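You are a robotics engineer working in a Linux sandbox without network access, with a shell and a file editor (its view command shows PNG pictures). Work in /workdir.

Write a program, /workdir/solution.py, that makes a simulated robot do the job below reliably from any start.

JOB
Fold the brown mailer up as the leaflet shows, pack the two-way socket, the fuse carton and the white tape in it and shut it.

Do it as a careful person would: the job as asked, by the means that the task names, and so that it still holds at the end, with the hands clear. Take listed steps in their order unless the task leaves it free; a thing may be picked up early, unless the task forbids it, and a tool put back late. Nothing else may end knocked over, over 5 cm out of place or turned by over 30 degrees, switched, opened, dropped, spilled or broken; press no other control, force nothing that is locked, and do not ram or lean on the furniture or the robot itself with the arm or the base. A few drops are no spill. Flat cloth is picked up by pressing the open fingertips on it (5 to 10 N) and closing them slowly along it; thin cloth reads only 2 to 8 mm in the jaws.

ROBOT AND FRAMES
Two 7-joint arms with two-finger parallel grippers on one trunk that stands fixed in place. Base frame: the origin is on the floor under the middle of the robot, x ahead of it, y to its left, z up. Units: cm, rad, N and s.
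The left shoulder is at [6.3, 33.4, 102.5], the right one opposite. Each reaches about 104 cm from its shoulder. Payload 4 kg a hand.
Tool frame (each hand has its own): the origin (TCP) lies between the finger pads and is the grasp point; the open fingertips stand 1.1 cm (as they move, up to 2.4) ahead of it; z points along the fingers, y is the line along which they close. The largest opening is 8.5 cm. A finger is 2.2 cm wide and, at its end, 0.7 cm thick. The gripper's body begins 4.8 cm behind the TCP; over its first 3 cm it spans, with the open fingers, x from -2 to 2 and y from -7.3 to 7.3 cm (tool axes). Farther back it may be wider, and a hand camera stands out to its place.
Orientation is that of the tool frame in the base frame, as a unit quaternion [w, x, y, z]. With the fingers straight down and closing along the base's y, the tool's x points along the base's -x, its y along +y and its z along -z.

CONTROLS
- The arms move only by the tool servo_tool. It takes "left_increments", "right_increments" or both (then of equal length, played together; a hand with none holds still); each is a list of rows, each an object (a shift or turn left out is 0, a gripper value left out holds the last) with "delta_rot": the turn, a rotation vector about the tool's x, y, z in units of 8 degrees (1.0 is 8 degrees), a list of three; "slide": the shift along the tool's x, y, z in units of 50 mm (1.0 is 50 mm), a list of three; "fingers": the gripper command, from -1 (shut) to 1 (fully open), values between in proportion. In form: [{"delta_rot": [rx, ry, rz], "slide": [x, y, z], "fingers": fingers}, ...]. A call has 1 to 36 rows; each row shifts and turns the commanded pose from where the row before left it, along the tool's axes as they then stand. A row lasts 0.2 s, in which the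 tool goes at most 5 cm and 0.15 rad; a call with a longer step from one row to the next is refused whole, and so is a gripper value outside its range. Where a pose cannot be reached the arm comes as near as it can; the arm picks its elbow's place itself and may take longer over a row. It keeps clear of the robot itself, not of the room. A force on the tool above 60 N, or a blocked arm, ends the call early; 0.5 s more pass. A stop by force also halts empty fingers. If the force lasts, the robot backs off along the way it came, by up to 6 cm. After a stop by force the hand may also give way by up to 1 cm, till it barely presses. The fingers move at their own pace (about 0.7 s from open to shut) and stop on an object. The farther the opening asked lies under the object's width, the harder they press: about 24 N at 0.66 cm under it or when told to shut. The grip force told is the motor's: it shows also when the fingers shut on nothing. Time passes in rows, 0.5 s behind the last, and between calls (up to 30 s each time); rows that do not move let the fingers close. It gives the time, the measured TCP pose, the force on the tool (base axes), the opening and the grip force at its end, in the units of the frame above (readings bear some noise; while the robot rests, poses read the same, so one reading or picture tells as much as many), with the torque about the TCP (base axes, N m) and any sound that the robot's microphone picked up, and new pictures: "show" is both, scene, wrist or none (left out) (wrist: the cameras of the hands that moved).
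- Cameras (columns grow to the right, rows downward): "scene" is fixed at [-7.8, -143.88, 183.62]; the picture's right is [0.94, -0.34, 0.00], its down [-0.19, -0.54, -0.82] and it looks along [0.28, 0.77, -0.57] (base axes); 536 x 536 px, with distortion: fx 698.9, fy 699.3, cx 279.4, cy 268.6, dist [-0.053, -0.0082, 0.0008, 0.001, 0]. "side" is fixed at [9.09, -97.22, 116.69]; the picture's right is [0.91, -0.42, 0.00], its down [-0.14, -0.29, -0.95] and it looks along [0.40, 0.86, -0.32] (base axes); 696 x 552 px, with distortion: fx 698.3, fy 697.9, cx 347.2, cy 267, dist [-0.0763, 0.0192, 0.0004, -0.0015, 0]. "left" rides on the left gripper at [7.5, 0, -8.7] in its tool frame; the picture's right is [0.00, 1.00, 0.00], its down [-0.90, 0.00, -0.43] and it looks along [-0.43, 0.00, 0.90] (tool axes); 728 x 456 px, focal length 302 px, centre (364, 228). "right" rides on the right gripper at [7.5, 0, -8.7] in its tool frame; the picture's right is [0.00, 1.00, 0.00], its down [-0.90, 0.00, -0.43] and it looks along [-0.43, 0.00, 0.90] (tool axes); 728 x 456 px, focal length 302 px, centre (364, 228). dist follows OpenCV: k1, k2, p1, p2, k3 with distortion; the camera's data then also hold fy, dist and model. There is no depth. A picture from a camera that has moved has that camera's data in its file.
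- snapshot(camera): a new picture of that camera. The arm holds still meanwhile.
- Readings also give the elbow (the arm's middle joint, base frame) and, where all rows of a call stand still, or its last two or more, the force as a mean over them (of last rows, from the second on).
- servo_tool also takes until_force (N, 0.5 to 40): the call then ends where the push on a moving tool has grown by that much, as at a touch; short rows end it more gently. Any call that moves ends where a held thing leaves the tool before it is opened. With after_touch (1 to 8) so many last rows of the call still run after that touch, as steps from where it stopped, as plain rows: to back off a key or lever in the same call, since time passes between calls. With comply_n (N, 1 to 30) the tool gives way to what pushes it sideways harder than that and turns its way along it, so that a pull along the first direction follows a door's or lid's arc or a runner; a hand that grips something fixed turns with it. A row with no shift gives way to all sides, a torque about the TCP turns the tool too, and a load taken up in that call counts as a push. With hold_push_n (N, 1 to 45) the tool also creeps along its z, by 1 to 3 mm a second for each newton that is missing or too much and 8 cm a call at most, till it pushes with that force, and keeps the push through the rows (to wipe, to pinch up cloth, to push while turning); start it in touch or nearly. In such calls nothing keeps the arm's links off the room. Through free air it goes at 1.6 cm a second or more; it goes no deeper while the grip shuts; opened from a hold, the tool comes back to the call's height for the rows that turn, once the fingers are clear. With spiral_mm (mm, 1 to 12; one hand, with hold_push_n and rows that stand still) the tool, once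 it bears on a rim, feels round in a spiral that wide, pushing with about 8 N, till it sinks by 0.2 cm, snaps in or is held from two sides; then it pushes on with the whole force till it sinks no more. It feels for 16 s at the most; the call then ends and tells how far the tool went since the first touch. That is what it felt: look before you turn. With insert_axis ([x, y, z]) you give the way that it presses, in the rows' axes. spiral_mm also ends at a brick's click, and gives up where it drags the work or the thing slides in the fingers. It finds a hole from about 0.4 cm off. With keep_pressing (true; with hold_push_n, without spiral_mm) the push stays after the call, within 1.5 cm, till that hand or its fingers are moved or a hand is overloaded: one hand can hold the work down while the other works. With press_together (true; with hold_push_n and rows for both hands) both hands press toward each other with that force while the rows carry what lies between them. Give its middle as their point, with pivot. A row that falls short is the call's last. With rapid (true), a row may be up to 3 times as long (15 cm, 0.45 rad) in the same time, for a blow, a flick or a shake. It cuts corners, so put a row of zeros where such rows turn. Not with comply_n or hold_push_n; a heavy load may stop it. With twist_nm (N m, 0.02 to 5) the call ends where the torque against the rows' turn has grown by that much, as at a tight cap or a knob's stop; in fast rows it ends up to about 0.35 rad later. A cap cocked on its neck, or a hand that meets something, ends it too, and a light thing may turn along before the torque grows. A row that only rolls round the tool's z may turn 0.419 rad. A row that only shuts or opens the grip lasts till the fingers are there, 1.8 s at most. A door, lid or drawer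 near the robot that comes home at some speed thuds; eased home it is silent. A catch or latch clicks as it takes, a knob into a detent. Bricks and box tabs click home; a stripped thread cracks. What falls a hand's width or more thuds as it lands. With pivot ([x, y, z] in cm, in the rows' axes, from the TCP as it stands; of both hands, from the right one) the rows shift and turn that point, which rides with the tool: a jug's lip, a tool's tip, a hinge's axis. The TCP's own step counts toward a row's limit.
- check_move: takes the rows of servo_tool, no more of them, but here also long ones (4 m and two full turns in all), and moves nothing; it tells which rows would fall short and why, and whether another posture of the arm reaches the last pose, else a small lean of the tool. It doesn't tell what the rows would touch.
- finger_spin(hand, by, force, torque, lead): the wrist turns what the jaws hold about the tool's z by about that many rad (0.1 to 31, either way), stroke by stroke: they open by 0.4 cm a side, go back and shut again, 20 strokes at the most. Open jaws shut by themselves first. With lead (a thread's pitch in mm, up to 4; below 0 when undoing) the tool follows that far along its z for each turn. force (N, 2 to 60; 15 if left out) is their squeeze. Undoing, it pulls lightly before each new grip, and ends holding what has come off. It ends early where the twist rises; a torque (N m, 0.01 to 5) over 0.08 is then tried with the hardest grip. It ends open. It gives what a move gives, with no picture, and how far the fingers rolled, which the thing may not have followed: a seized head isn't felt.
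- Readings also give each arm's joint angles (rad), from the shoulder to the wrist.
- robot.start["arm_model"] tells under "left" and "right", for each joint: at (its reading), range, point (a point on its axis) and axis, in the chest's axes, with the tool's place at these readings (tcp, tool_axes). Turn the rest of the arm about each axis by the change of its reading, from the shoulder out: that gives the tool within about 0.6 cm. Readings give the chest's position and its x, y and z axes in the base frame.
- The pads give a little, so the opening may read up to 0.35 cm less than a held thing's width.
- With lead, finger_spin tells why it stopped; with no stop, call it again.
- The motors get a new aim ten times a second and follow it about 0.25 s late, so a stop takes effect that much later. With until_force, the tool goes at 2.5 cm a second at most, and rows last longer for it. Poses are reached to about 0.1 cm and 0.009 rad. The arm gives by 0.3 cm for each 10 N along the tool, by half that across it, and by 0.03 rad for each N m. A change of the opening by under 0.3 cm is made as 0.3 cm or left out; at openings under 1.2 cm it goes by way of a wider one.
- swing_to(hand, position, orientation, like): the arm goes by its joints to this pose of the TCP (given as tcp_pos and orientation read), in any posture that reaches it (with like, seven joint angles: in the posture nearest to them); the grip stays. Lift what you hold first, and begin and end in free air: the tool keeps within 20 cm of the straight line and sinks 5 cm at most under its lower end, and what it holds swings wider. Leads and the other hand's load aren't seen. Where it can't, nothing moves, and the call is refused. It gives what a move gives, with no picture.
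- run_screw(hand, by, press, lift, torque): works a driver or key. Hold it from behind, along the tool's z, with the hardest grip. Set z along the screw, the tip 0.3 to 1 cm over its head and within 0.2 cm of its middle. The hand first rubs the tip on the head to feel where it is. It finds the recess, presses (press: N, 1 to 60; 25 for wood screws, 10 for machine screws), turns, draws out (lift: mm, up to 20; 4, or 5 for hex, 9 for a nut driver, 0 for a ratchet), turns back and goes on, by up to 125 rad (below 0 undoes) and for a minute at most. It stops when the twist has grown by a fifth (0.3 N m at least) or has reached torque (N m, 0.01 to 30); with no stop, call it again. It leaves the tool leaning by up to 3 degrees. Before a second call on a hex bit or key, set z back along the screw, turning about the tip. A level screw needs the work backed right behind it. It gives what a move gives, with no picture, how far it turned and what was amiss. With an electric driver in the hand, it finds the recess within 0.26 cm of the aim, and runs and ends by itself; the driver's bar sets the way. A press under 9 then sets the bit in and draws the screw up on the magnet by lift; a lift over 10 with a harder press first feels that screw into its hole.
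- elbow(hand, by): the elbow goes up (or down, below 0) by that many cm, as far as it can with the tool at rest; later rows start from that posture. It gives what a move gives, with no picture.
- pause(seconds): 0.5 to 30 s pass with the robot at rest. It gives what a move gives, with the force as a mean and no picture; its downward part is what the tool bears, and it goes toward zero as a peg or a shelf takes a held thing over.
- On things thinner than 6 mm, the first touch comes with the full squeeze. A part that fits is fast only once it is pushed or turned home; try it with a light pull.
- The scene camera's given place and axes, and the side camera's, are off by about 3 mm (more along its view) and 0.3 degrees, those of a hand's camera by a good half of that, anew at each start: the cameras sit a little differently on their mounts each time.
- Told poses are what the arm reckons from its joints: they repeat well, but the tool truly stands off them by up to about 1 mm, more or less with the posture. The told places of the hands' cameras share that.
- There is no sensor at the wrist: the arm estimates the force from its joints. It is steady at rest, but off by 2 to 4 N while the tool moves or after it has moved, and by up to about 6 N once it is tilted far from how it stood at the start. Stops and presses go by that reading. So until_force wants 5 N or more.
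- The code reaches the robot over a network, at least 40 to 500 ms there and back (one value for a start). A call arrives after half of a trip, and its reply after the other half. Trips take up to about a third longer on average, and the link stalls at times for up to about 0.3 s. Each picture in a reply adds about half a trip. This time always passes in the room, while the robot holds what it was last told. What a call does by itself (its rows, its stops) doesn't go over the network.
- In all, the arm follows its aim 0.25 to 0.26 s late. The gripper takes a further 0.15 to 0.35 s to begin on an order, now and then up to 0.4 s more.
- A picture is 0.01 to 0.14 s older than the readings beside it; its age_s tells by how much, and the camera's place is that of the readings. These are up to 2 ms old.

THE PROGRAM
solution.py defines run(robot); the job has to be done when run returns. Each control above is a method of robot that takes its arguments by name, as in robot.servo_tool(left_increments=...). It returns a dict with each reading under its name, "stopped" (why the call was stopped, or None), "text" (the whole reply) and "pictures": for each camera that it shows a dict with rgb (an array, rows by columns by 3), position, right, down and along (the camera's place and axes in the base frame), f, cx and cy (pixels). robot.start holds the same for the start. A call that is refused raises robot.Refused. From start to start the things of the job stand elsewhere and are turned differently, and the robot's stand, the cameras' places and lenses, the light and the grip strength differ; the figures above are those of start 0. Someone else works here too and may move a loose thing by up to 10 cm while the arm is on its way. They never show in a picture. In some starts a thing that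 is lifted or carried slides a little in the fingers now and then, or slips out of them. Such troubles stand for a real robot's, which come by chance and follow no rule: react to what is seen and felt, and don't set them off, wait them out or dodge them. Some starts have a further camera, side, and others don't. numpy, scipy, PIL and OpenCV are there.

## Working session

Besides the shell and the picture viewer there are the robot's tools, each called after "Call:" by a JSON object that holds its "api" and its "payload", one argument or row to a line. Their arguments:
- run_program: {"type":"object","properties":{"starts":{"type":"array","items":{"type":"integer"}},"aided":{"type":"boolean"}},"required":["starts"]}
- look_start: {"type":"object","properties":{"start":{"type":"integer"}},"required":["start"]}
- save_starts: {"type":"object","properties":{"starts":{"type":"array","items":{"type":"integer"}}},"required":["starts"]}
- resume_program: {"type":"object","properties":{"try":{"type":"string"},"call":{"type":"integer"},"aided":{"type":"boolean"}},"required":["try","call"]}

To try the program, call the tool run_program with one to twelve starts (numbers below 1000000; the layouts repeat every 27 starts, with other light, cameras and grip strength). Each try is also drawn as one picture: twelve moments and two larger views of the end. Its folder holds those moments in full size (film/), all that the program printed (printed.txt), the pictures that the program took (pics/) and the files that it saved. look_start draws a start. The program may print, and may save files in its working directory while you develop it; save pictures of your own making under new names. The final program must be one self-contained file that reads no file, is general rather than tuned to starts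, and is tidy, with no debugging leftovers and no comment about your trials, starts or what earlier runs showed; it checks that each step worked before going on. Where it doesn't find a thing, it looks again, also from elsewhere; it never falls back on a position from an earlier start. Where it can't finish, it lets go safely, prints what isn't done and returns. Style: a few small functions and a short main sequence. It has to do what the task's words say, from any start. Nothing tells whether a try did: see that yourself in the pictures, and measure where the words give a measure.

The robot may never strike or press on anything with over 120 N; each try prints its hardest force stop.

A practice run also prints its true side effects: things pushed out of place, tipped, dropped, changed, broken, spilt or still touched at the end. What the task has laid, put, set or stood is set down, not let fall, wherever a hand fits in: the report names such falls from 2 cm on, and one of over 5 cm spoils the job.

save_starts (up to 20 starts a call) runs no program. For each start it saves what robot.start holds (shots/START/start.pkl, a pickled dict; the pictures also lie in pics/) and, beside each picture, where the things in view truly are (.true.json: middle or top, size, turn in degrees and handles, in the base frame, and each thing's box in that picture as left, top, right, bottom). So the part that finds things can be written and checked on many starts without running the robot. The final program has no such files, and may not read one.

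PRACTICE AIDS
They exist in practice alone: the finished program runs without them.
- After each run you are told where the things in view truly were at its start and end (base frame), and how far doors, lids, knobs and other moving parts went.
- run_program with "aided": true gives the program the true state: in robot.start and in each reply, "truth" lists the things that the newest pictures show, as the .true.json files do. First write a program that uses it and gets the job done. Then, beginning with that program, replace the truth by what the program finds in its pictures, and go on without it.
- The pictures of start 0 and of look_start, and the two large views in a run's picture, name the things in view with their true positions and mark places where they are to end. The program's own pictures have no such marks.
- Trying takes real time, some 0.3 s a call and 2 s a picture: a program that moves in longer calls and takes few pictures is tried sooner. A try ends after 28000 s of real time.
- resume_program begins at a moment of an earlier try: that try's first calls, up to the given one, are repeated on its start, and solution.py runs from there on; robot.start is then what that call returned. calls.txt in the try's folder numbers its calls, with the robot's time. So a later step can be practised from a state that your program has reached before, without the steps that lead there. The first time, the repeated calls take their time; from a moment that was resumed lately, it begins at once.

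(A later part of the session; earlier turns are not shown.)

```bash
cd /workdir; cat dev/p4_fold.py
```

```text
# ---------------------------------------------------------------- folding

def jaw(u, v, z, lean, heading, opening):
    """The pose that puts the inner tip edge of one finger (the one at heading - 90) on a point."""
    p = pose(u, v, z, lean, heading, opening)
    p[:3] -= opening / 2 * axes_of(p)[:, 1]
    return p


def aimed(back, closing, heading_near):
    """Lean and heading of a hand whose body lies toward `back` and which closes about along `closing`."""
    z = -vec(*back) / np.linalg.norm(back)
    y = vec(*closing) - z * (z @ closing)
    y /= np.linalg.norm(y)
    p = pose_of(np.zeros(3), np.c_[np.cross(y, z), y, z], heading_near, 0)
    return p[3:5], p[5]


def arc(first, last, step=8):
    return np.linspace(first, last, int(np.ceil(abs(last - first) / step)) + 1)


class Job:
    """The hands, the mailer's frame and the angles at which its creases rest."""

    def __init__(self, robot):
        self.robot, self.arms = robot, Arms(robot)
        self.box, self.angles, self.held = None, {}, {}

    def go(self, side, *poses, **options):
        return self.arms.go(side, *[self.box.place(side, p) for p in poses], **options)

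    def both(self, ways, **options):
        return self.arms.move({side: [self.box.place(side, p) for p in way] for side, way in ways.items()}, **options)

    def view(self, side):
        return View(self.robot.snapshot(camera=HANDS[side])["pictures"][HANDS[side]], self.arms.told[side][6])

    def look(self):
        """Pictures of the mailer from both sides."""
        for side in HANDS:
            self.park(side, None)
        self.both({side: [pose(27, -3, 20, heading=0), pose(21, 0, 28, (18, 0), 0)] for side in HANDS})
        views = [self.view(side) for side in HANDS]
        self.both({side: [pose(27, -3, 20, heading=0)] for side in HANDS})
        return views

    def wait(self, seconds):
        self.robot.pause(seconds=seconds)

    def hold(self, side, p, depth=1.6, via=()):
        """Presses the card onto the table, without a sideways push."""
        touch = shifted(p, dz=CARD + 1.1 * sin(np.hypot(*p[3:5])))
        self.go(side, *via, shifted(touch, dz=8), shifted(touch, dz=0.8))
        self.go(side, shifted(touch, dz=-depth), step=0.6)
        push = self.arms.reading(side, "force")
        self.arms.go(side, shifted(self.arms.told[side], *0.06 * push[:2]))
        self.held[side] = touch

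    def park(self, side, heading, opening=0):
        """Takes a hand out beside the box, where it has room to turn."""
        now = self.box.unplace(side, self.arms.told[side])
        self.go(side, pose(27, now[1], max(now[2], 10), now[3:5] * (0.5, 0), min(now[5], 245), now[6]),
                pose(27, -3, 12, (0, 0), np.clip(now[5], 150, 240), opening))
        self.arms.unflip(side)
        if heading is not None:
            self.go(side, pose(27, -3, 12, (0, 0), heading, opening))

    def let_go(self, side, height=8):
        touch = self.held.pop(side)
        touch[6] = min(1.2 * touch[6], 8.5)
        self.go(side, touch, shifted(touch, dz=1.5), shifted(touch, dz=height))


def prise_up(job, side, crease, out, width, overlap, angle):
    """Lifts a flat panel's edge by the friction of a pad pushed against it, so that it keeps a gap."""
    way = vec(cos(out), sin(out))

    def pad(reach, z):
        return jaw(*(vec(*crease) + way * reach), z - 0.05, way * (3.5 + 2 * min(z, 5.5)), out + 90, 8.5)
    job.go(side, shifted(pad(width + 1, 0), dz=8), shifted(pad(width + 1, 0), dz=0.8))
    job.go(side, pad(width + 1, 0), pad(width - overlap, 0), step=0.4)
    job.go(side, *[pad(width * cos(a) - overlap, width * sin(a)) for a in arc(0, angle, 5)], step=0.3)
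    job.wait(3)
    job.go(side, pad(width * cos(angle) + 0.3, width * sin(angle)), pad(width + 1, width * sin(angle)), step=0.6)


def fold_front(job):
    def pad(a, r=5.2):
        return jaw(7.5, -WALL_V - r * cos(a) - 0.15 * sin(a), 0.15 + r * sin(a) - 0.15 * cos(a), (0, -22), 0, 3)
    job.hold(-1, pose(1.6, 3, 0, (0, 22), 90, 8.5), depth=1.3)
    prise_up(job, 1, (2.6, -WALL_V), -90, 6.3, 1.15, 33)
    job.angles["front"] = 12
    job.go(1, pad(12, 7.6), pad(3, 7.4))
    job.go(1, pad(3, 6), pad(12, 5.7), pad(26, 5.6), pad(42, 5.3), *map(pad, arc(50, 130)), step=0.7)
    job.go(1, *map(pad, arc(130, 158)), step=0.2)
    job.angles["front"] = 147
    job.wait(10)
    job.go(1, *map(pad, arc(158, 80)), step=1)
    job.angles["front"] = 89
    job.go(1, shifted(pad(80), dz=4), pose(20, -2, 12, heading=45, opening=8.5))
    job.let_go(-1)
    job.park(-1, 90, 8.5)
    job.park(1, 240)


def raise_back(job):
    """Gets a finger under the lid, by way of its wing, and swings lid and back wall up."""
    def under(u, z, lean=58):
        return jaw(u, 18.6, z, (lean, 0), 90, 8.5)

    def carrying(a, u=8.6):
        rise, way = (np.interp(a, (12, 50, 90, 130), y) for y in ((14, 20, 30, 32), (90, 65, 85, 105)))
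        lean, heading = aimed((cos(rise), sin(rise) * cos(way), sin(rise) * sin(way)), (0, sin(a), -cos(a)), 90 + a)
        return jaw(u, WALL_V + 12.6 * cos(a), 12.6 * sin(a), lean, heading, 8.5)
    job.hold(1, pose(6, 18.7, 0, (4, 0), 270), depth=1.4)
    prise_up(job, -1, (WING_U, 18.7), 0, 5.5, 0.65, 34)
    job.angles["wing", -1] = 13
    job.let_go(1, 10)
    job.hold(1, pose(2, 0.5, 0, (0, -16), 270, 8.5), depth=1.1)
    job.go(-1, under(16, 4), under(15.2, 1))
    job.go(-1, under(15.2, 0.65), under(13.2, 0.65), under(12, 1.5, 63), carrying(11.5, 10.5), carrying(12), step=0.5)
    job.go(-1, *map(carrying, arc(12, 99)), step=1.2)
    job.angles.update(back=97, lid=6)
    job.wait(8)
    job.go(-1, *map(carrying, arc(99, 46)), step=1.5)
    job.angles.update(back=55, lid=0)
    job.go(-1, carrying(46, 18))


def set_back(job):
    """Bends the back wall far over, so that it springs back to upright."""
    def behind(a, u=7):
        r = np.interp(a, (60, 100), (9.5, 5.7))
        back = [np.interp(a, (50, 90, 140), y) for y in ((0.84, 0.8, 0.45), (0.44, 0.2, 0), (0.32, 0.56, 0.9))]
        normal = vec(0, sin(a), -cos(a))
        lean, heading = aimed(back, np.cross(vec(0, sin(min(a, 100)), -cos(min(a, 100))), back), 90)
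        axes = axes_of(pose(0, 0, 0, lean, heading))
        gap = 0.15 + 1.1 * abs(axes[:, 0] @ normal) + 0.62 * abs(axes[:, 1] @ normal)
        return pose(*(vec(u, WALL_V + r * cos(a), 0.15 + r * sin(a)) + gap * normal), lean, heading)
    job.let_go(1, 10)
    job.hold(1, pose(18.5, 0, 0, (12, 0), 0, 8.5), depth=1.3, via=[pose(18, -4, 12, (12, 0), 180, 8.5)])
    job.go(-1, behind(45, 20), behind(45, 16))
    job.go(-1, behind(45), *map(behind, arc(52, 130)), step=0.8)
    job.go(-1, *map(behind, arc(130, 160)), step=0.2)
    job.angles.update(back=149, lid=0)
    job.wait(10)
    job.go(-1, *map(behind, arc(160, 78)), step=1)
    job.angles.update(back=88, lid=0)
    job.go(-1, behind(78, 22))
    job.let_go(1, 10)


def on_lid(lid, u, along, inward):
    """A point (or, less on_lid(lid, 0, 0, 0), a direction) given along the lid and inward from it."""
    return vec(u, WALL_V - along * sin(lid) - inward * cos(lid), HINGE_Z + along * cos(lid) - inward * sin(lid))


def lid_pose(lid, tip, back, closing, heading_near, opening):
    hinge = on_lid(lid, 0, 0, 0)
    return pose(*on_lid(lid, *tip), *aimed(on_lid(lid, *back) - hinge, on_lid(lid, *closing) - hinge, heading_near), opening)


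def on_wing(a, lid, opening=0, out=0, slant=24):
    """The pose that pinches a wing of the lid by its faces; it comes `slant` degrees off the lid's length."""
    way = vec(cos(a), 0, sin(a))
    back = way * sin(slant) + vec(0, cos(slant), 0)
    return lid_pose(lid, vec(WING_U, 7, 0) + 3 * way + out * back, back, (sin(a), 0, -cos(a)), 180 - a, opening)


def nudge_front(job):
    def against(gap):
        return pose(7.8, -WALL_V - 1.2 - gap, 4.6, (45, 0), 90)
    job.go(-1, shifted(against(2), dx=10, dz=3), against(2))
    job.go(-1, against(-0.3), against(2), step=0.4)
    job.go(-1, shifted(against(2), dx=12, dz=3))


def lean_lid(job):
    """Straightens the wing that was lifted and leans the lid back, out of the way of the side walls."""
    def wing(k, opening=0, out=0):
        return on_wing(-22 * k, -36 * k, opening, out, 50)
    job.go(-1, shifted(wing(0, 5, 7), dx=6), wing(0, 5, 7))
    job.go(-1, wing(0, 5), wing(0), wing(0), step=2)
    job.go(-1, *map(wing, np.linspace(0, 1, 6)), step=0.4)
    job.wait(6)
    job.go(-1, *map(wing, np.linspace(1, 0.5, 4)), shifted(wing(0.5), dy=-0.6), step=0.5)
    job.angles.update({("wing", -1): -6, "lid": -15})
    job.go(-1, wing(0.4, 3), wing(0.4, 3, 7), shifted(wing(0.4, 3, 7), dx=6), step=2)


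def fold_ears(job, side):
    def beside(end, a):
        gap = 0.15 + 1.1 * abs(cos(a)) + 0.31 * abs(sin(a))
        way = np.interp(a, (40, 110), (0, -18)) if end > 0 else 0
        return pose(EAR_U + 3.8 * cos(a) + gap * sin(a), end * (WALL_V - 3.8 * sin(a) + gap * cos(a)), 2.8,
                    (63 * cos(way), 63 * sin(way)), 90 + way)
    job.park(-side, 240, 4)
    job.park(side, 90)
    job.hold(-side, pose(2, -0.7, 0, (0, 0), 270, 4), depth=1.0, via=[pose(2, -2, 12, (0, 0), 270, 4)])
    for end, name in ((1, "back ear"), (-1, "front ear")):
        start = shifted(beside(end, 0), dy=4.2 * end, dz=0.8)
        job.go(side, shifted(start, dx=9, dz=5), shifted(start, dx=2, dz=2))
        job.go(side, start, *[beside(end, a) for a in arc(0, 155)], step=0.8)
        job.angles[name, side] = 150
        job.wait(10)
        job.go(side, *[beside(end, a) for a in arc(155, 75)], step=1)
        job.angles[name, side] = 89
        job.go(side, shifted(beside(end, 75), dx=8, dz=3))
    if side < 0:
        nudge_front(job)
        lean_lid(job)
    job.let_go(-side, 12)


LID_X = 53


def fold_side(job, side):
    """Raises the outer wall, rolls the inner wall over it and pinches the two, while the other hand presses."""
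    def finger(u, z, lean, heading=180, opening=0):
        return jaw(u, -0.8, z, (lean, 0), min(heading, 270 - 0.4 * lean), opening)

    def raising(a):
        r, lean = np.interp(a, (8, 80), (11.3, 10.8)), np.interp(a, (8, 80), (50, 30))
        return finger(SIDE_U + r * cos(a), r * sin(a), lean, np.interp(a, (20, 75), (180, 270)),
                      np.interp(a, (70, 100), (0, 5.4)))

    def rolling(a):
        lean = np.interp(a, (65, 110, 150), (26, 16, 0))
        gap = 0.15 + 0.65 * max(cos(a + lean), 0)
        u, z = 9.7 - 4.5 * sin(a) + gap * cos(a), 7.1 + 4.5 * cos(a) + gap * sin(a)
        return finger(u, z, lean, 270, (np.interp(a, (65, 90), (11.2, 10.0)) - u) / cos(lean))

    def pinching(opening, z=3.1):
        return pose(9.5 - max(opening - 1, 0) / 2, -0.2, z, (0, -28), 270, opening)

    def pressing(u, z):
        return pose(-u, 2.8, z, (57, -13), 257)
    job.park(side, 90, 8.5)
    job.park(-side, 240)
    job.hold(-side, pose(3.1, -0.8, 0, (0, 0), 270), depth=1.2, via=[pose(3.1, -2, 12, (0, 0), 270)])
    prise_up(job, side, (16.5, -0.8), 0, 6.45, 0.9, 56)
    job.angles.update({("top", side): 2, ("inner", side): 26})
    job.park(side, 180)
    job.go(side, finger(25, 4, 50), finger(24, 1, 50))
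    job.go(side, finger(21.3, 1, 50), *map(raising, arc(8, 100)), step=1)
    job.angles.update({("outer", side): 80, ("top", side): 10, ("inner", side): 48})
    job.go(side, *map(rolling, arc(65, 150)), step=0.5)
    job.angles.update({("outer", side): 90, ("top", side): 55, ("inner", side): 125})
    job.go(side, pinching(2.4), pinching(0.7), step=0.5)
    job.let_go(-side, 10)
    job.go(-side, pressing(2, 11), pressing(9.75, 8.2))
    job.both({side: [pinching(0.7, 2.5)], -side: [pressing(9.7, 5.7)]}, step=0.12)
    job.go(-side, pressing(9.7, 7.8), pressing(9.3, 7.8), pressing(9.3, 5.7), step=0.25)
    job.wait(2)
    job.angles.update({("top", side): 90, ("inner", side): 90})
    job.go(-side, pressing(9.75, 8.2), pressing(2, 11), pose(3, -2, 12, (20, 0), 255))
    job.go(side, pinching(0.7))
    if side < 0:
        job.box = Frame(LID_X, job.box.origin[1], job.box.origin[2], -90)
        job.go(side, pinching(0.7), step=0.6)
    job.go(side, shifted(pinching(1), opening=3))
    job.go(side, pose(9.5, -2, 10, (0, -10), 270, 3))
    job.park(side, 240)


def on_front(opening, out=0):
    return pose(-4 + out * sin(45), -WALL_V, 4.3 + out * cos(45), (45, 0), 180, opening)


def pinch_front(job, side):
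    """Holds the box by the far half of its front wall, which also squares it up."""
    job.park(side, 180, 3.5)
    job.go(side, pose(22, -9, 13, (20, 0), 180, 3.5), shifted(on_front(3.5, 6), dx=4, dy=-4, dz=2), on_front(3.5, 6), on_front(3.5))
    job.go(side, on_front(0), on_front(0), step=0.3)


def leave_front(job, side):
    job.go(side, on_front(2.5), on_front(2.5), on_front(2.5, 6), shifted(on_front(2.5, 6), dx=4, dy=-4, dz=2), pose(22, -9, 13, (20, 0), 180, 2.5), step=2)


def fold_tuck(job):
    def grip(a, lid, opening=0, out=0):
        tip = (6.0 + out, LID + 3.5 * cos(a), 3.5 * sin(a))
        return lid_pose(lid, tip, (1, 0.15 * cos(a), 0.15 * sin(a)), (0, -sin(a), cos(a)), a + lid, opening)
    job.go(1, shifted(grip(0, -12, 5.5, 12), dy=-8), grip(0, -12, 5.5, 9))
    job.go(1, grip(0, -12, 5.5), grip(0, -12), grip(0, -12), step=2)
    job.angles.update(lid=2, tuck=60)
    job.go(1, *[grip(a, -12 + a / 5) for a in arc(0, 108)], step=0.5)
    job.wait(4)
    job.go(1, *[grip(a, a / 5 - 12) for a in arc(108, 63)], step=0.6)
    job.angles.update(lid=0, tuck=63)
    job.go(1, grip(63, 0, 2.5), grip(63, 0, 2.5), grip(63, 0, 2.5, 10), step=2)


def fold_wing(job, side):
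    """One finger sweeps the wing round, the other backs the lid."""
    def sweep(a, r=4.2):
        gap = 0.15 + max(0.65 * cos(a), 1.3 * cos(a) - 0.65 * sin(a), 0)
        front = WALL_V - r * sin(a) + gap * cos(a)
        rear = max(front, WALL_V + np.interp(a, (85, 115), (1.3, 0.15)))
        return pose(WING_U + r * cos(a) + gap * sin(a), (front + rear) / 2, HINGE_Z + 4.6, (78, 0), 180, rear - front)
    start = shifted(sweep(0), dy=1.8)
    job.park(side, 180)
    job.go(side, shifted(start, dx=10, dy=-4), shifted(start, dx=5))
    job.go(side, start, *map(sweep, arc(0, 157)), step=0.5)
    job.angles["wing", side] = 155
    job.wait(10)
    job.go(side, *map(sweep, arc(157, 75)), step=0.6)
    job.angles["wing", side] = 93
    job.go(side, shifted(sweep(75), dx=10))


def shut_lid(job, side=-1):
    """One finger swings the lid down, the other steers the tuck in behind the front wall."""
    def pushing(lid, opening=8.5, gap=0):
        return jaw(*on_lid(lid, 1, LID - 3.6, -0.15 - gap), (0, 0), 0, -opening) * vec(1, 1, 1, 1, 1, 1, -1)

    def astride(lid, tuck, r=3.9):
        rear = on_lid(lid, 1, LID - r, -0.15)
        front = on_lid(lid, 1, LID + r * cos(tuck) + 0.15 * sin(tuck), r * sin(tuck) - 0.15 * cos(tuck))
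        return pose(*(rear + front) / 2, (0, 90 - lid - tuck / 2), 0, np.linalg.norm(rear - front))
    job.park(side, 0, 8.5)
    job.go(side, shifted(pushing(0, gap=1.5), dx=18, dz=8), shifted(pushing(0, gap=1.5), dz=8))
    job.go(side, pushing(0, gap=1.5), pushing(0, gap=0.5), step=2)
    for lid in (16, 32, 50):
        job.angles.update(lid=lid)
        job.go(side, pushing(lid - 8), pushing(lid), step=0.5, tag=f'{lid}')
    snap(job.arms, 'scene')
    job.go(side, astride(50, 63), step=0.6)
    job.go(side, *[astride(50, t) for t in arc(63, 121)], step=0.3, tag='tuck')
    job.angles.update(tuck=113)
    snap(job.arms, 'scene')
    job.angles.update(lid=67)
    job.go(side, *[astride(a, 121) for a in arc(50, 66)], step=0.3, tag='in')
    snap(job.arms, 'scene')
    job.go(side, pushing(66, 7.5), step=0.4, tag='open')
    job.angles.update(lid=90, tuck=90)
    job.go(side, *[pushing(a, 7.5) for a in arc(66, 91)], step=0.3, until_force=20, tag='press')
    job.wait(10)
    snap(job.arms, 'scene')
    job.go(side, shifted(pushing(90, 7.5), dz=6), step=0.3)
    snap(job.arms, 'scene')
    job.park(side, 60)
    job.let_go(-side)
    job.park(-side, 60)
    job.wait(20)


def lid_steps(job):
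    job.park(1, 0, 5.5)
    pinch_front(job, -1)
    fold_tuck(job)
    fold_wing(job, 1)
    leave_front(job, -1)
    job.park(-1, 180)
    pinch_front(job, 1)
    fold_wing(job, -1)
    leave_front(job, 1)
    job.park(1, 15)
    job.hold(1, pose(10.4, -0.5, 5.9, (22, 0), 15), depth=1.3)
    snap(job.arms, 'scene')
    shut_lid(job)
```

```bash
cd /workdir; cat dev/p5_lay.py; echo ------; cat dev/t8.py; echo -----; cat dev/dbg.py; echo ----; cat dev/mk; cat dev/dry
```

```text
# ---------------------------------------------------------------- making room

FOLD_X, PIVOT_V = 44, 4.2
HAND_ROOM = [(-25.5, 25.5, -13, 13), (-30.3, 30.3, -5, 4.5), (-33, 0, 13, 29), (0, 10, -19, 0), (-18, 18, 0, 29)]


def rectangle(u0, u1, v0, v1):
    return vec((u0, v0, 0), (u1, v0, 0), (u1, v1, 0), (u0, v1, 0))


def stand_by(job):
    job.arms.move({side: [pose(*job.arms.told[side][:2], 104, heading=job.arms.told[side][5]),
                          pose(38, -46 * side, 104, heading=0)] for side in HANDS})


def survey(job, spread=24):
    """Pictures of the whole workplace."""
    views = []
    for x, lean in ((48, 0), (55, -28)):
        job.arms.move({side: [pose(x, -spread * side, 110, (lean, 0), 0)] for side in HANDS})
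        views += [job.view(side) for side in HANDS]
    stand_by(job)
    return views


def find_items(views, names, allowed):
    return {name: item for name in names if (item := find_item(views, name, allowed=allowed))}


class Scene:
    """The blank, the items, the table's top and the room that other things leave on it."""

    def __init__(self, views):
        grid = WORKPLACE
        self.blank = find_blank(views)
        if not self.blank:
            raise Failed("the flat mailer is not in sight")
        covered = grid.distance(grid.cover(outlines(self.blank, {}))) < 1.5
        bare = np.max([cv2.blur(view.on(view.table, grid, 0), (3, 3)) for view in views], 0) > 0.5
        bare = grid.distance(grid.distance(~bare) > 1) < 1.1
        labels = cv2.connectedComponents(np.uint8(bare | covered))[1]
        bare &= labels == grid.at(labels, self.blank.origin)
        hull = cv2.convexHull(np.c_[grid.x[bare], grid.y[bare]].astype(np.float32))[:, 0]
        self.inside = grid.distance(np.pad(~grid.cover([hull])[1:-1, 1:-1], 1, constant_values=True))
        self.near_edge = grid.x[(self.inside > 0) & (np.abs(grid.y) < 10)].min()
        self.items = find_items(views, SIZES, self.inside > 0)
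        for name in SIZES:
            if name not in self.items:
                raise Failed(f"the {name} is not in sight")
            covered |= grid.away(self.items[name].origin) < 5.5
        others = (self.inside > 1.2) & ~bare & ~covered
        self.room = grid.distance(others & (cv2.blur(np.float32(others), (3, 3)) > 0.7))


def read_scene(job):
    for spread in (24, 16, 32):
        try:
            return Scene(survey(job, spread))
        except Failed as error:
            trouble = error
    raise trouble


def swept(frames):
    return WORKPLACE.cover([frame.points(folded(name, {})) for frame in frames for name in PANELS])


def plan_way(scene):
    """The frames through which the blank slides to a place where it can be folded, lid away from the robot."""
    start = scene.blank
    turn, least = wrap(-90 - start.yaw), min(0.8, scene.room[swept([start])].min())
    for x in np.arange(max(FOLD_X, scene.near_edge + 8), scene.near_edge + 7, -0.5):
        if scene.room[swept([Frame(x, 0, TABLE, -90)])].min() < 1.5:
            continue
        for bulge in (0, 3, 6, 9):
            way = []
            for k in np.linspace(0, 1, 12 + int(abs(turn) / 4)):
                pivot = (1 - k) * start.points((0, PIVOT_V, 0)) + k * vec(x + PIVOT_V, 0, TABLE)
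                about = Frame(pivot[0] - bulge * sin(180 * k), *pivot[1:], start.yaw + k * turn)
                way.append(Frame(*about.points((0, -PIVOT_V, 0)), about.yaw))
            if scene.room[swept(way)].min() >= least:
                return way
    raise Failed("there is no room to fold the mailer")


def grip_pose(job, side, item, z, opening, also=()):
    """A hand over an item: leaning where it is far, the camera on the side with more room."""
    def camera_room(heading):
        camera = item.origin[:2] + 8 * vec(cos(heading), sin(heading))
        return min(WORKPLACE.at(job.room, camera), camera[0] - 15, 12) - abs(heading - bearing) / 90
    far, bearing = job.arms.from_shoulder(side, item.origin)
    bearings = [job.arms.from_shoulder(side, point)[1] for point in (item.origin, *also)]
    headings = [bearing + wrap(item.yaw + half - bearing) for half in (0, 180)]
    heading = max((h for h in headings if np.abs(h - vec(*bearings)).max() < 155), key=camera_room)
    lean = -np.clip(1.9 * (far - 67), 0, 32) * vec(cos(bearing), sin(bearing))
    return pose(*item.origin[:2], TABLE + z, lean, heading, opening)


def corner_way(start, goal, z):
    """From above one place to above another, keeping near the robot, clear of what stands at the back."""
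    far, near = (start, goal) if start[0] > goal[0] else (goal, start)
    return [vec(*start[:2], z, *start[3:]), vec(near[0], far[1], z, *near[3:]), vec(*goal[:2], z, *goal[3:])]


def pick(job, side, name, item, also=()):
    """Takes an item off the table after a close look. False if it is not there or not held."""
    arms, width = job.arms, SIZES[name][1]
    for _ in range(4):
        if name == TAPE:
            item.yaw = -90 * side + 45 * side * (item.origin[1] * side < -35)
        hover = grip_pose(job, side, item, 9, width + 2.4, also)
        if np.linalg.norm(arms.told[side][:2] - hover[:2]) > 3 or abs(arms.told[side][5] - hover[5]) > 30:
            arms.go(side, *corner_way(arms.told[side], hover, TABLE + 27 if job.angles else TABLE + 16))
        arms.go(side, hover)
        seen = find_item([job.view(side)], name, Grid(hover[:2] - 16, hover[:2] + 16, 0.25))
        if not seen or arms.from_shoulder(side, seen.origin)[0] > 84:
            return False
        seen.yaw = item.yaw if name == TAPE else item.yaw + wrap(seen.yaw - item.yaw, 180)
        turn, shift, item = seen.yaw - item.yaw, np.linalg.norm(seen.origin - item.origin), seen
        if shift < 1.2 and abs(turn) < 10:
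            grip = pose(*item.origin[:2], TABLE + GRIP_Z[name], hover[3:5], hover[5] + turn, hover[6])
            arms.go(side, shifted(grip, dz=2.8))
            if arms.go(side, grip, step=0.5, until_force=9):
                arms.go(side, *[shifted(grip, opening=0)] * 4)
                if arms.reading(side, "width") > 1.2 and arms.go(side, shifted(grip, dz=CARRY, opening=0), step=1, carrying=True):
                    return True
            arms.go(side, *[shifted(arms.told[side], opening=hover[6])] * 4)
    return False


GRIP_Z, CARRY = {SOCKET: 0.65, CARTON: 0.65, TAPE: 0.95}, 2.7


def set_down(job, side, p, gap=1.0):
    """Lowers what is held until it stands, and lets go of it."""
    arms = job.arms
    width = float(arms.reading(side, "width"))
    if not arms.go(side, shifted(p, dz=-0.1), step=0.4, carrying=True, until_force=7):
        p = arms.told[side]
    arms.go(side, *[shifted(p, opening=min(max(width, 2) + gap, 8.5))] * 5)
    arms.go(side, shifted(arms.told[side], dz=4), step=1.5)


def find_spot(job, scene, name, keep_out):
    """A hand, and a place out of the way to which it can take the item."""
    grid, item = WORKPLACE, scene.items[name]
    margins = [keep_out - np.hypot(*SIZES[name][:2]) / 2 * (0.75 if name == TAPE else 1) - 0.7,
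               scene.room - 7, scene.inside - 2.5, grid.x - 27]
    margins += [grid.away(other.origin) - 9 for other in scene.items.values() if other is not item]
    sides = sorted(HANDS, key=lambda side: job.arms.from_shoulder(side, item.origin)[0])
    for side in sides:
        far = grid.away(job.arms.kinematics[side].points[1])
        margin = np.min(margins + [67 - far, far - 28], 0)
        if job.arms.from_shoulder(side, item.origin)[0] < 84 and margin.max() > 0:
            cell = np.unravel_index(np.argmax(np.minimum(margin, 0.8) - grid.away(item.origin) / 1e3), far.shape)
            return side, vec(grid.x[cell], grid.y[cell])
    return sides[0], min((scene.blank.points((0, v, 0))[:2] for v in (0, 9, 18)), key=lambda p: abs(p[0] - 40) + abs(p[1]))


def move_item(job, scene, name, keep_out):
    side, spot = find_spot(job, scene, name, keep_out)
    if pick(job, side, name, scene.items[name], [spot]):
        held = job.arms.told[side]
        goal = vec(*spot, held[2] - CARRY, *held[3:])
        if job.arms.go(side, *corner_way(held, goal, held[2]), step=2, carrying=True):
            set_down(job, side, goal, 1.6)
    job.arms.go(side, shifted(job.arms.told[side], dz=8, opening=6))
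    job.arms.go(side, *corner_way(job.arms.told[side], pose(38, -46 * side, 0, heading=0), TABLE + 20))


def slide_blank(job, way):
    """Pushes the blank along its way, as far as a fingertip in each of two opposite corners can take it."""
    def slant(frame, corner):
        x, y, _ = frame.points((16 * corner[0], 6.5 * corner[1], 0)) - frame.origin
        return abs(np.degrees(np.arctan2(x, -y)))

    def usable(corner):
        slants = np.maximum.accumulate([slant(frame, corner) for frame in way])
        return np.sum(slants < 72), -slants[-1]

    def fingertip(frame, side, z, gap=0):
        along, across = abs(sin(frame.yaw)), abs(cos(frame.yaw))
        u, v = 14.75 + 1.1 * along + 0.65 * across + gap, 5.8 + 1.1 * across + 0.65 * along + gap
        return pose(*frame.points((side * corner[0] * u, side * corner[1] * v, z)), heading=-90 * side)
    corner = max([(1, 1), (1, -1), (-1, 1), (-1, -1)], key=usable)
    way = way[:usable(corner)[0]]
    job.arms.move({side: [fingertip(way[0], side, 24, 1), fingertip(way[0], side, 13, 1)] for side in HANDS})
    start = fit_mailer([job.view(side) for side in HANDS], way[0], {})
    if np.linalg.norm(start.origin - way[0].origin) > 1.5 or abs(start.yaw - way[0].yaw) > 4:
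        return
    job.arms.move({side: [fingertip(start, side, 1.2, 1)] for side in HANDS})
    job.arms.move({side: [fingertip(start, side, 0, 1), fingertip(start, side, 0)] for side in HANDS}, step=0.5)
    job.arms.move({side: [fingertip(frame, side, 0) for frame in way[1:]] for side in HANDS}, step=1)
    job.arms.move({side: [fingertip(way[-1], side, 0.3, 1), fingertip(way[-1], side, 8, 1)] for side in HANDS}, step=2)
    job.box = way[-1]


def lay_out(job):
    """Takes the items out of the way and slides the blank to where it is folded."""
    arms = job.arms
    arms.move({side: [pose(*arms.told[side][:2], 110, heading=arms.told[side][5])] for side in HANDS})
    for side in sorted(HANDS, key=lambda side: abs(arms.told[side][1])):
        arms.swing(side, pose(48, -24 * side, 110, heading=0))
    for _ in range(16):
        scene = read_scene(job)
        job.room, job.items, way = scene.room, scene.items, plan_way(scene)
        keep_out = WORKPLACE.distance(swept(way) | WORKPLACE.cover([way[-1].points(rectangle(*r)) for r in HAND_ROOM]))
        in_the_way = [name for name, item in scene.items.items()
                      if WORKPLACE.at(keep_out, item.origin) < np.hypot(*SIZES[name][:2]) / 2 * (0.75 if name == TAPE else 1)
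                      or min(arms.from_shoulder(side, item.origin)[0] for side in HANDS) > 69]
        if in_the_way:
            move_item(job, scene, in_the_way[0], keep_out)
        elif job.box and np.linalg.norm(scene.blank.origin - job.box.origin) < 1 and abs(wrap(job.box.yaw + 90)) < 0.1 \
                and abs(wrap(scene.blank.yaw + 90)) < 2:
            return
        else:
            slide_blank(job, way)
            stand_by(job)
    raise Failed("the mailer could not be laid out")
------
def devpark(arms,W,name,u,v):
    t=Dbg.T[name]; x,y,z=t['centre']; h=wrap(t['yaw'],180); h2=0
    g=lambda z,w: pose(x,y,72+z,heading=h,opening=w); X,Y,_=W.points((u,v,0)); p=lambda z,w: pose(X,Y,72+z,heading=h2,opening=w)
    arms.swing(1,g(12,7))
    arms.go(1,g(12,7),g(0.3,7),g(0.3,2.5),g(0.3,2.5),g(0.3,2.5),g(0.3,2.5))
    if not arms.go(1,g(2,2.5),p(2,2.5),p(0.35,2.5),p(0.35,2.5),step=2,carrying=True):
        arms.go(1,shifted(arms.told[1],dz=12,opening=7)); snap(arms,'right','scene'); return devpark(arms,W,name,u,v)
    arms.go(1,p(0.35,6),p(0.35,6),p(0.35,6),p(12,6))
NEWPARK=Job.park
def oldpark(self, side, heading, opening=0):
    now = self.box.unplace(side, self.arms.told[side])
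    self.go(side, pose(27, now[1], max(now[2], 10), now[3:5] * (0.5, 0), min(now[5], 245), now[6]), pose(27, -3, 12, (0, 0), heading, opening))
def run(robot):
    Job.park=oldpark
    job=Job(robot); Dbg.angles=job.angles; W=Frame(*eval(os.environ.get('W','44,0')),72,-90)
    Dbg.quiet=True
    job.arms.swing(-1,W.place(-1,pose(24,0,20,heading=180)))
    devpark(job.arms,W,'fuse carton',21,24); devpark(job.arms,W,'two-way socket',21,15)
    job.box=setup(job.arms,W)
    job.arms.move({-1:[job.box.place(-1,pose(20,0,10,heading=90))],1:[job.box.place(1,pose(18,-8,10,heading=0))]})
    fold_front(job)
    raise_back(job)
    set_back(job)
    snap(job.arms,'scene')
    fold_ears(job,1); fold_ears(job,-1)
    snap(job.arms,'scene','side')
    fold_side(job,1)
    snap(job.arms,'scene','side')
    fold_side(job,-1)
    job.park(1,180)
    snap(job.arms,'scene','side')
    job.box=Dbg.box=job.box if Dbg.dry else true_box()
    devpack(job,1,'two-way socket',1,3.7); devpack(job,1,'fuse carton',-1,4.0); devpack(job,-1,'white tape',0,4.6)
    snap(job.arms,'scene','side')
    job.box=Dbg.box=job.box if Dbg.dry else true_box()
    Job.park=NEWPARK
    lid_steps(job)
    snap(job.arms,'scene','side')
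def devpack(job,side,name,slot,w):
    t=Dbg.T[name]; u,v,_=job.box.local(t['centre']); h=90+wrap(side*(t['yaw']-job.box.yaw)-90,180) if slot else 135
    g=lambda z,o: pose(side*u,v,z,heading=h,opening=o); p=lambda z,o,u=2.8: pose(side*slot*u,0.3,z,heading=270,opening=o)
    job.park(side,h,7); e=0.5 if slot else 0.95; o=0.8 if slot else 0.6
    job.go(side,g(12,7),g(e,7),g(e,w-1.2),g(e,w-1.2),g(e,w-1.2),g(e,w-1.2))
    if not job.go(side,g(2,w-1.2),pose(side*u,v,8.5,heading=h,opening=w-1.2),pose(24,-1,8.5,heading=240,opening=w-1.2),pose(15,-0.5,8.5,heading=265,opening=w-1.2),p(8.6,w-1.2),p(e+0.4,w-1.2),p(e+0.4,w-1.2),step=2,carrying=True):
        job.arms.go(side,shifted(job.arms.told[side],dz=10,opening=6)); snap(job.arms,HANDS[side],'scene'); return devpack(job,side,name,slot,w)
    job.go(side,p(e+0.4,w+o),p(e+0.4,w+o),p(e+0.4,w+o),p(5,w+o),step=1.5)
    if slot:
        job.go(side,p(5,0,0),p(5,0,-1),p(1,0,-1)); job.go(side,p(1,0,7.2-w-0.95),p(1,0,2),step=0.6)
    job.go(side,p(10,0 if slot else w+0.8,0))
    job.park(side,180)
-----

# ---- development only
np.set_printoptions(precision=2,suppress=True,linewidth=200)
class Dbg:
    T={}; last=set(); fresh=set(); box=None; quiet=False; angles={}; dry=False; tag=''
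def note(r):
    if 'truth' in r:
        Dbg.fresh=set()
        for t in r['truth']:
            n=t['name'].replace('brown mailer ',''); Dbg.T[n]=t; Dbg.fresh.add(n)
def true_box():
    m=Dbg.T['brown mailer']; yaw=m['yaw']
    return Frame(*m['centre'][:2],72.0,yaw)
ABBR={'lid':'lid','tuck flap':'tuck','left lid wing':'lwing','right lid wing':'rwing'}
def state():
    if not Dbg.T: return ''
    m=Dbg.T['brown mailer']; b=Dbg.box or true_box()
    o=[f"{ABBR.get(n,''.join(w[0] for w in n.split()))}={t['now']:.0f}" for n,t in sorted(Dbg.T.items()) if 'now' in t and n in Dbg.fresh and abs(t['now'])>1.5]
    c=b.local(m['centre'])
    return f"M({c[0]:.1f},{c[1]:.1f}) y{wrap(m['yaw']-b.yaw):.0f}"+(f" tilt{m['tilt']}" if m['tilt'] else '')+' '+' '.join(o)
_move=Arms.move
def dmove(self,ways,step=4.0,tag='',**k):
    Dbg.tag=tag; ok=_move(self,ways,step,**k); note(self.reply)
    R=turn3((0,0,1),(Dbg.box.yaw if Dbg.box else -90))
    if not ok: print('  !!',[l[:220] for l in self.reply['text'].split('\n') if 'out of reach' in l or 'stopped' in l])
    snd=[l for l in self.reply['text'].split('\n') if 'sound' in l or 'click' in l or 'thud' in l]
    st=state(); new=[w for w in st.split() if w not in Dbg.last]; Dbg.last={w for w in Dbg.last if w.split('=')[0].split('(')[0].rstrip('-0123456789') not in [x.split('=')[0].split('(')[0].rstrip('-0123456789') for x in new]}|set(new)
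    big=max(np.linalg.norm(self.reading(s,'force')) for s in ways)>5
    if (not Dbg.quiet and (new or big)) or tag or snd:
        o=[]
        for s in ways:
            e=(self.measured(s)[:3]-ways[s][-1][:3])@R; F=self.reading(s,'force')@R
            o.append(f"{HANDS[s][0]} e({e[0]:.2f},{e[1]:.2f},{e[2]:.2f}) F({F[0]:.0f},{F[1]:.0f},{F[2]:.0f})"+(f" w{float(self.reading(s,'width')):.2f}" if ways[s][-1][6]<8.4 and float(self.reading(s,'width'))>0.05 else ''))
        print(f"#{Dbg.n}",tag,*o,*new,*snd)
    return ok
Arms.move=dmove
def snap(arms,*cams):
    for c in cams:
        r=arms.robot.snapshot(camera=c); note(r)
    print('snap',state())
def joints(arms): print('q',arms.reading(-1,'joint angles'),arms.reading(1,'joint angles'))
import pickle,os
class Replay:
    def __init__(s,robot):
        s.r=robot; s.Refused=robot.Refused; s.log=[]; s.old=[]; s.f=open('replies.pkl','wb')
        if RESUME:
            f=open(f'/workdir/runs/{RESUME[0]}/replies.pkl','rb')
            s.old=[pickle.load(f) for _ in range(RESUME[1]+1)]
            s.start=s.old.pop(0); Dbg.mute=True
        else: s.start=robot.start
        s.n=0; s.keep(s.start)
    def keep(s,r): pickle.dump(r,s.f); s.f.flush()
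    def __getattr__(s,name):
        def call(**k):
            s.n+=1
            if s.old: r=s.old.pop(0)
            else:
                Dbg.mute=False
                try: r=getattr(s.r,name)(**k)
                except s.Refused as e: r={'refused':str(e)}
            s.keep(r); Dbg.n=s.n
            if 'refused' in r: raise s.Refused(r['refused'])
            note(r)
            return r
        return call
Dbg.mute=False; Dbg.n=0
_print=print
def print(*a,**k):
    if not Dbg.mute: _print(*a,**k)

def assume(**a):
    for k,v in a.items():
        k=k.replace('_',' '); Dbg.angles[(k[2:],1 if k[0]=='r' else -1) if k[1]==' ' else k]=v
----
#!/bin/bash
# usage: [R="'017_start1',12"] mk files...
cd /workdir/dev; cat "$@" > ../solution.py
cat >> ../solution.py <<F

RESUME=(${R})
_run=run
def run(robot):
    robot=Replay(robot); note(robot.start)
    try: _run(robot)
    except SystemExit: pass
F
python3 -m py_compile ../solution.py
#!/bin/bash
python3 /workdir/dev/fake.py ${1:-1} | sed 's/[lr]\/[a-z]*:\(-0.[01]\|0.[0-7]\)(\(pad\|fing\).) //g; s/[lr]\/[a-z]*:\(1\.[0-9]\|0\.[89]\)([a-z+-]*) //g; s/HANDS:\(1\.[2-9]\|2\..\)([^)]*)//' | awk 'NF>1'
```

```bash
cd /workdir; cat /tmp/e4.py; cat dev/tc.py dev/t9.py dev/data.py dev/ev.py; cat dev/fake.py | head -120
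```

```text
exec(open('/workdir/dev/ev.py').read()); exec(open('/workdir/dev/p4_fold.py').read()); exec(open('/workdir/dev/p5_lay.py').read())
class Rb: pass
rows=[]
for s in (0,3,7,9,11,13,16,19,22,24):
    R=replies(f'046_start{s}'); V=[View(c,0) for n,c in wrist(R)[:4]]; t0=time.time()
    rb=Rb(); rb.start=R[0]; job=Job(rb); sc=Scene(V); way=plan_way(sc); G=WORKPLACE
    ko=G.distance(swept(way)|G.cover([way[-1].points(rectangle(*r)) for r in HAND_ROOM]))
    im=np.zeros(G.x.shape+(3,),np.uint8); im[sc.inside>0]=(90,140,90); im[ko==0]=(140,140,140); im[swept(way[:1])]=(80,130,190); im[swept(way[-1:])]//=2; im[sc.room==0]=(0,0,255)
    o=[]
    for n,it in sc.items.items():
        im[G.away(it.origin)<2]=(255,255,255)
        if G.at(ko,it.origin)<np.hypot(*SIZES[n][:2])/2*(0.75 if n==TAPE else 1) or min(job.arms.from_shoulder(k,it.origin)[0] for k in HANDS)>69:
            side,spot=find_spot(job,sc,n,ko); sc.items[n]=Frame(*spot,72,0); im[G.away(spot)<3]=(255,0,0); o.append((n[:4],side,spot.round().tolist()))
    print(s,round(sc.near_edge,1),way[-1].origin[0].round(1),o,f'{time.time()-t0:.1f}s'); rows.append(im[::-1,::-1])
cv2.imwrite('/tmp/a.png',np.vstack([np.hstack(rows[:5]),np.hstack(rows[5:])]))
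def jaw(u,v,z,lean,heading,opening,finger=1):
    """pose that puts the inner tip edge of one finger (at heading-90 for finger=1) at u,v,z"""
    p=pose(u,v,z,lean,heading,opening)
    p[:3]-=finger*opening/2*axes_of(p)[:,1]
    return p
def setup(arms,W):
    for s in (1,-1): arms.swing(s,W.place(s,pose(24,0,20,heading=180)))
    b=true_box(); Dbg.quiet=True
    def corner(f,s,z): return f.place(s,pose(14.75+1.1,-s*(5.8+0.65),z,heading=180))
    def out(f,s,z): return f.place(s,pose(16.8,-s*7.4,z,heading=180))
    arms.move({s:[out(b,s,8),out(b,s,1)] for s in HANDS})
    arms.move({s:[out(b,s,0.0),corner(b,s,0.0)] for s in HANDS},step=0.5)
    fs=[Frame(*(b.origin+(W.origin-b.origin)*k),b.yaw+(W.yaw-b.yaw)*k) for k in np.linspace(0,1,4)[1:]]
    Dbg.box=W
    arms.move({s:[corner(f,s,0.0) for f in fs] for s in HANDS},step=1)
    arms.move({s:[out(W,s,0.3),out(W,s,6)] for s in HANDS},step=2)
    snap(arms,'scene')
    Dbg.box=W if Dbg.dry else true_box()
    Dbg.quiet=False
    return Dbg.box
def wait(arms,t):
    note(arms.robot.pause(seconds=t)); print('wait',state())
def over(arms, side, x, y, z, yaw, opening):
    way = vec(x, y) - arms.kinematics[side].points[1][:2]
    bearing, far = np.degrees(np.arctan2(way[1], way[0])), np.linalg.norm(way)
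    headings = [bearing + wrap(yaw + half - bearing) for half in (0, 180)]
    heading = max((h for h in headings if abs(h - bearing) < 145), key=abs)
    return pose(x, y, z, -way / far * np.clip((far - 67) * 1.9, 0, 32), heading, opening)
def run(robot):
    arms=Arms(robot); Dbg.quiet=True
    arms.move({s:[pose(*arms.told[s][:2],110,heading=arms.told[s][5])] for s in HANDS})
    for s in sorted(HANDS,key=lambda s:abs(arms.told[s][1])): arms.swing(s,pose(48,-24*s,110,heading=0))
    for x,lean in ((48,0),(55,-28)):
        arms.move({s:[pose(x,-24*s,110,(lean,0),0)] for s in HANDS})
        for s in HANDS: robot.snapshot(camera=HANDS[s])
    arms.move({s:[pose(40,-45*s,105,heading=0,opening=8.5)] for s in HANDS})
    for s,name in ((1,'two-way socket'),(1,'fuse carton'),(-1,'white tape')):
        t=Dbg.T[name]; p=over(arms,s,*t['centre'][:2],83,t['yaw'],8.5)
        arms.go(s,shifted(p,dz=6),p); robot.snapshot(camera=HANDS[s])
        if name=='fuse carton': arms.go(s,shifted(p,dz=6),pose(40,-45*s,105,heading=0,opening=8.5))
import pickle,glob
def replies(run):
    f=open(glob.glob(f'/workdir/runs/{run}*/replies.pkl')[0],'rb'); R=[]
    try:
        while 1: R.append(pickle.load(f))
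    except EOFError: pass
    return R
def wrist(R): return [(n,c) for r in R[1:] for n,c in r.get('pictures',{}).items() if n in('left','right')]
def truth(R):
    T={}
    for r in R:
        for t in r.get('truth',[]): T.setdefault(t['name'],t)
    return T
import sys,time; sys.path.insert(0,'/workdir/dev')
from data import *
exec(''.join(open('/workdir/dev/'+f).read() for f in('p1_motion.py','p2_model.py','p3_see.py')))
np.set_printoptions(precision=2,suppress=True,linewidth=200)
"""dry run: python3 dev/fake.py START  (runs solution.py against ideal kinematics, prints clearances)"""
import sys,pickle,json,glob,os,numpy as np,importlib.util
from scipy.spatial import ConvexHull,cKDTree
from scipy.spatial.transform import Rotation as Rot
os.chdir('/tmp')
sp=importlib.util.spec_from_file_location('S','/workdir/solution.py'); S=importlib.util.module_from_spec(sp); sp.loader.exec_module(S)
def surf(P,d=0.35):
    P=np.array(P,float); H=ConvexHull(P); o=[]
    for a,b,c in P[H.simplices]:
        n=int(max(np.linalg.norm(b-a),np.linalg.norm(c-a),np.linalg.norm(c-b))/d)+1
        i,j=np.mgrid[:n+1,:n+1]; m=i+j<=n
        o.append(a+np.outer(i[m]/n,b-a)+np.outer(j[m]/n,c-a))
    o=np.vstack(o); return o[np.unique(np.round(o/(d*0.7)),axis=0,return_index=True)[1]]
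def link(pts,r,hx):
    return [(x,y+r*np.cos(t),z+r*np.sin(t)) for y,z in pts for t in np.arange(8)*np.pi/4 for x in (-hx,hx)]
def cyl(r,z0,z1): return [(r*np.cos(t),r*np.sin(t),z) for t in np.arange(16)*np.pi/8 for z in (z0,z1)]
CACHE={}
def hand(w):
    w=round(w*4)/4
    if w in CACHE: return CACHE[w]
    Z=13.84; th=np.arcsin((w/2+0.75-1.32)/5.75); py,pz=1.32+5.75*np.sin(th),6.09+5.75*np.cos(th); tip=pz+4.45
    da=np.radians(40.06)-th-np.radians(6.7); cy,cz=3.06+3.17*np.cos(da),5.49+3.17*np.sin(da)
    parts={}
    for s,n in ((1,'+'),(-1,'-')):
        M=np.array([1,s,1])
        parts['pad'+n]=np.array([(x,y,z) for x in (-1.1,1.1) for y in (w/2,w/2+0.65) for z in (tip,tip-3.75)])*M
        parts['fing'+n]=np.array(link([(py,pz),(py+1.8,pz-0.65)],0.6,1.35)+[(x,y,tip-0.65) for x in (-0.8,0.8) for y in (w/2+0.6,w/2+1.22)])*M
        parts['coup'+n]=np.array(link([(py+1.8,pz-0.65),(cy,cz)],0.62,1.35))*M
        parts['driv'+n]=np.array(link([(3.06,5.49),(cy,cz)],0.65,1.35))*M
        parts['knuck'+n]=np.array(link([(1.32,6.09),(py,pz)],0.6,1.95))*M
    parts['base']=cyl(3.75,-1,3)+[(x,y,z) for x in (-3,3) for y in (-4.2,4.2) for z in (4,6.3)]+[(x,y,7.5) for x in (-1.9,1.9) for y in (-2,2)]
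    parts['wrist']=cyl(4.6,-21,-1)
    Rc=Rot.from_euler('y',-25.5,degrees=True).as_matrix()
    parts['cam']=[np.array([7.5,0,Z-8.7])+Rc@np.array([x,y,z]) for x in (-2.1,2.1) for y in (-2.1,2.1) for z in (0,-2.4)]+[(3.5,y,1) for y in (-1,1)]
    parts['vis']=[(x,y,z) for x in (3,7.2) for y in (-4.5,4.5) for z in (-1.5,-4.5)]
    P=[surf(v,0.2 if k[:3] in('pad','fin') else 0.35 if k not in('wrist','vis') else 0.7)-[0,0,Z] for k,v in parts.items()]
    N=np.concatenate([[k]*len(p) for k,p in zip(parts,P)]); CACHE[w]=np.vstack(P),N
    return CACHE[w]
def panel_cloud(angles):
    import cv2
    out={}
    for n,(_,_,_,o) in S.PANELS.items():
        o=np.array(o,np.float32); g=np.mgrid[o[:,0].min():o[:,0].max():0.2,o[:,1].min():o[:,1].max():0.2].reshape(2,-1).T
        g=g[[cv2.pointPolygonTest(o,(float(a),float(b)),False)>=0 for a,b in g]]
        e=np.vstack([np.linspace(a,b,int(np.linalg.norm(b-a)/0.2)+2) for a,b in zip(o,np.roll(o,-1,0))])
        out[n]=np.vstack([g,e])
    return out
FLAT=panel_cloud({})
FROM=int(os.environ.get('FROM',0))
TO=int(os.environ.get('TO',9999))
LOW=[]
class Fake:
    class Refused(Exception): pass
    def __init__(s,n):
        s.start=pickle.load(open(f'/workdir/shots/{n}/start.pkl','rb')); s.t=0
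        s.K={k:S.Kinematics(s.start,k) for k in S.HANDS}; s.q={k:s.K[k].at.copy() for k in S.HANDS}
        s.T={k:list(S.read_tool(s.start,k)) for k in S.HANDS}; s.w={k:8.5 for k in S.HANDS}; s.n=0; s.key=None
        t=[x for f in glob.glob(f'/workdir/shots/{n}/pics/*.true.json') for x in (lambda t:t if isinstance(t,list) else t['things'])(json.load(open(f)))]
        s.start['truth']=[x for x in t if 'now' not in x]
    def reply(s):
        r={'stopped':None,'text':'','t':s.t,'pictures':{}}
        for k,h in S.HANDS.items():
            r.update({h+'_tcp_pos':s.T[k][0],h+'_orientation':np.roll(Rot.from_matrix(s.T[k][1]).as_quat(),1),h+'_force':[0,0,0],h+'_width':s.w[k],h+'_joint angles':s.q[k],h+'_grip_force':0})
        return r
    def follow(s,k):
        K,q=s.K[k],s.q[k]; tcp,tool=s.T[k]
        for i in range(12):
            at,ax,pts,axes=K.forward(q); e=np.r_[(tcp-at)/30,Rot.from_matrix(tool@ax.T).as_rotvec()]
            if np.linalg.norm(e)<2e-3: break
            J=np.vstack([np.cross(axes,at-pts).T/30,axes.T]); q=np.clip(q+J.T@np.linalg.solve(J@J.T+1e-3*np.eye(6),e),*K.limits.T)
        s.q[k]=q; return np.linalg.norm(e)
    def panels(s):
        A=S.Dbg.angles; b=S.Dbg.box; key=(repr(A),tuple(b.origin) if b else 0)
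        if key!=s.key:
            s.key=key; s.trees={}
            if b:
                for n in S.PANELS:
                    P=S.folded(n,A,FLAT[n])
                    if P[:,2].max()>0.5: s.trees[n]=cKDTree(b.points(P))
        return s.trees
    def check(s,moving,best):
        C={}
        for k in S.HANDS:
            P,N=hand(s.w[k]); C[k]=P@s.T[k][1].T+s.T[k][0],N
        for k in S.HANDS: LOW.append((s.n,C[k][0][C[k][0][:,2]<75.0]))
        def put(key,d,info):
            if d<best.get(key,(1e9,))[0]: best[key]=(d,info)
        d,i=cKDTree(C[1][0]).query(C[-1][0],distance_upper_bound=2.5); j=d.argmin()
        if d[j]<2.5: put('HANDS',d[j],f"l.{C[-1][1][j]}/r.{C[1][1][i[j]]}")
        for k in S.HANDS:
            P,N=C[k]; m=np.array([n[:3] not in('pad','fin') for n in N]); h=S.HANDS[k][0]
            j=P[m,2].argmin()
            if P[m,2][j]<73: put(h+'/table',P[m,2][j]-72,N[m][j])
            for n,t in s.panels().items():
                d,_=t.query(P,distance_upper_bound=1.2); j=d.argmin()
                if d[j]<1.2: put(h+'/'+(n if isinstance(n,str) else 'rl'[n[1]<0]+n[0].replace(' ','')),d[j]-0.15,N[j])
    def servo_tool(s,**k):
        R={side:k[h+'_increments'] for side,h in S.HANDS.items() if h+'_increments' in k}; best={}; n=len(list(R.values())[0]); bad={}
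        for i in range(n):
            for side,rows in R.items():
                r=rows[i]; p,A=s.T[side]; sl=np.array(r['slide'])*5; ro=np.radians(np.array(r['delta_rot'])*8)
                if np.linalg.norm(sl)>5 or np.linalg.norm(ro)>(0.419 if np.hypot(*ro[:2])<1e-6 else 0.15): print('ROW TOO LONG',sl,ro)
                s.T[side]=[p+A@sl,A@Rot.from_rotvec(ro).as_matrix()]; s.w[side]=(r['fingers']+1)*4.25
                e=s.follow(side); m=np.minimum(s.q[side]-s.K[side].limits[:,0],s.K[side].limits[:,1]-s.q[side])
                if e>0.01 or m.min()<0.12: bad[S.HANDS[side][0]]=f"j{m.argmin()+1}={s.q[side][m.argmin()]:.2f}"+(' UNREACHED' if e>0.01 else '')
            if FROM<=s.n<=TO and (i%max(1,n//6)==0 or i==n-1): s.check(R,best)
        s.t+=0.2*n+0.7; s.n+=1
        if best or bad: print(f"#{s.n} {S.Dbg.tag}",*[f"{k}:{v[0]:.1f}({v[1]})" for k,v in best.items()],bad or '')
        return s.reply()
    def swing_to(s,hand,position,orientation,like):
        k=1 if hand=='right' else -1; s.q[k]=np.array(like); s.T[k]=[np.array(position),Rot.from_quat(np.roll(orientation,-1)).as_matrix()]; s.n+=1; s.t+=8
        return s.reply()
    def snapshot(s,camera): s.n+=1; return {'pictures':{}}
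    def pause(s,seconds): s.n+=1; s.t+=seconds; return s.reply()
if __name__=='__main__':
    f=Fake(int(sys.argv[1])); S.Dbg.mute=True; S.Dbg.dry=True; S.note(f.start); 
    try: S._run(f)
    except SystemExit: pass
    print('time',f.t,'calls',f.n); pickle.dump(LOW,open('/tmp/low.pkl','wb'))
```

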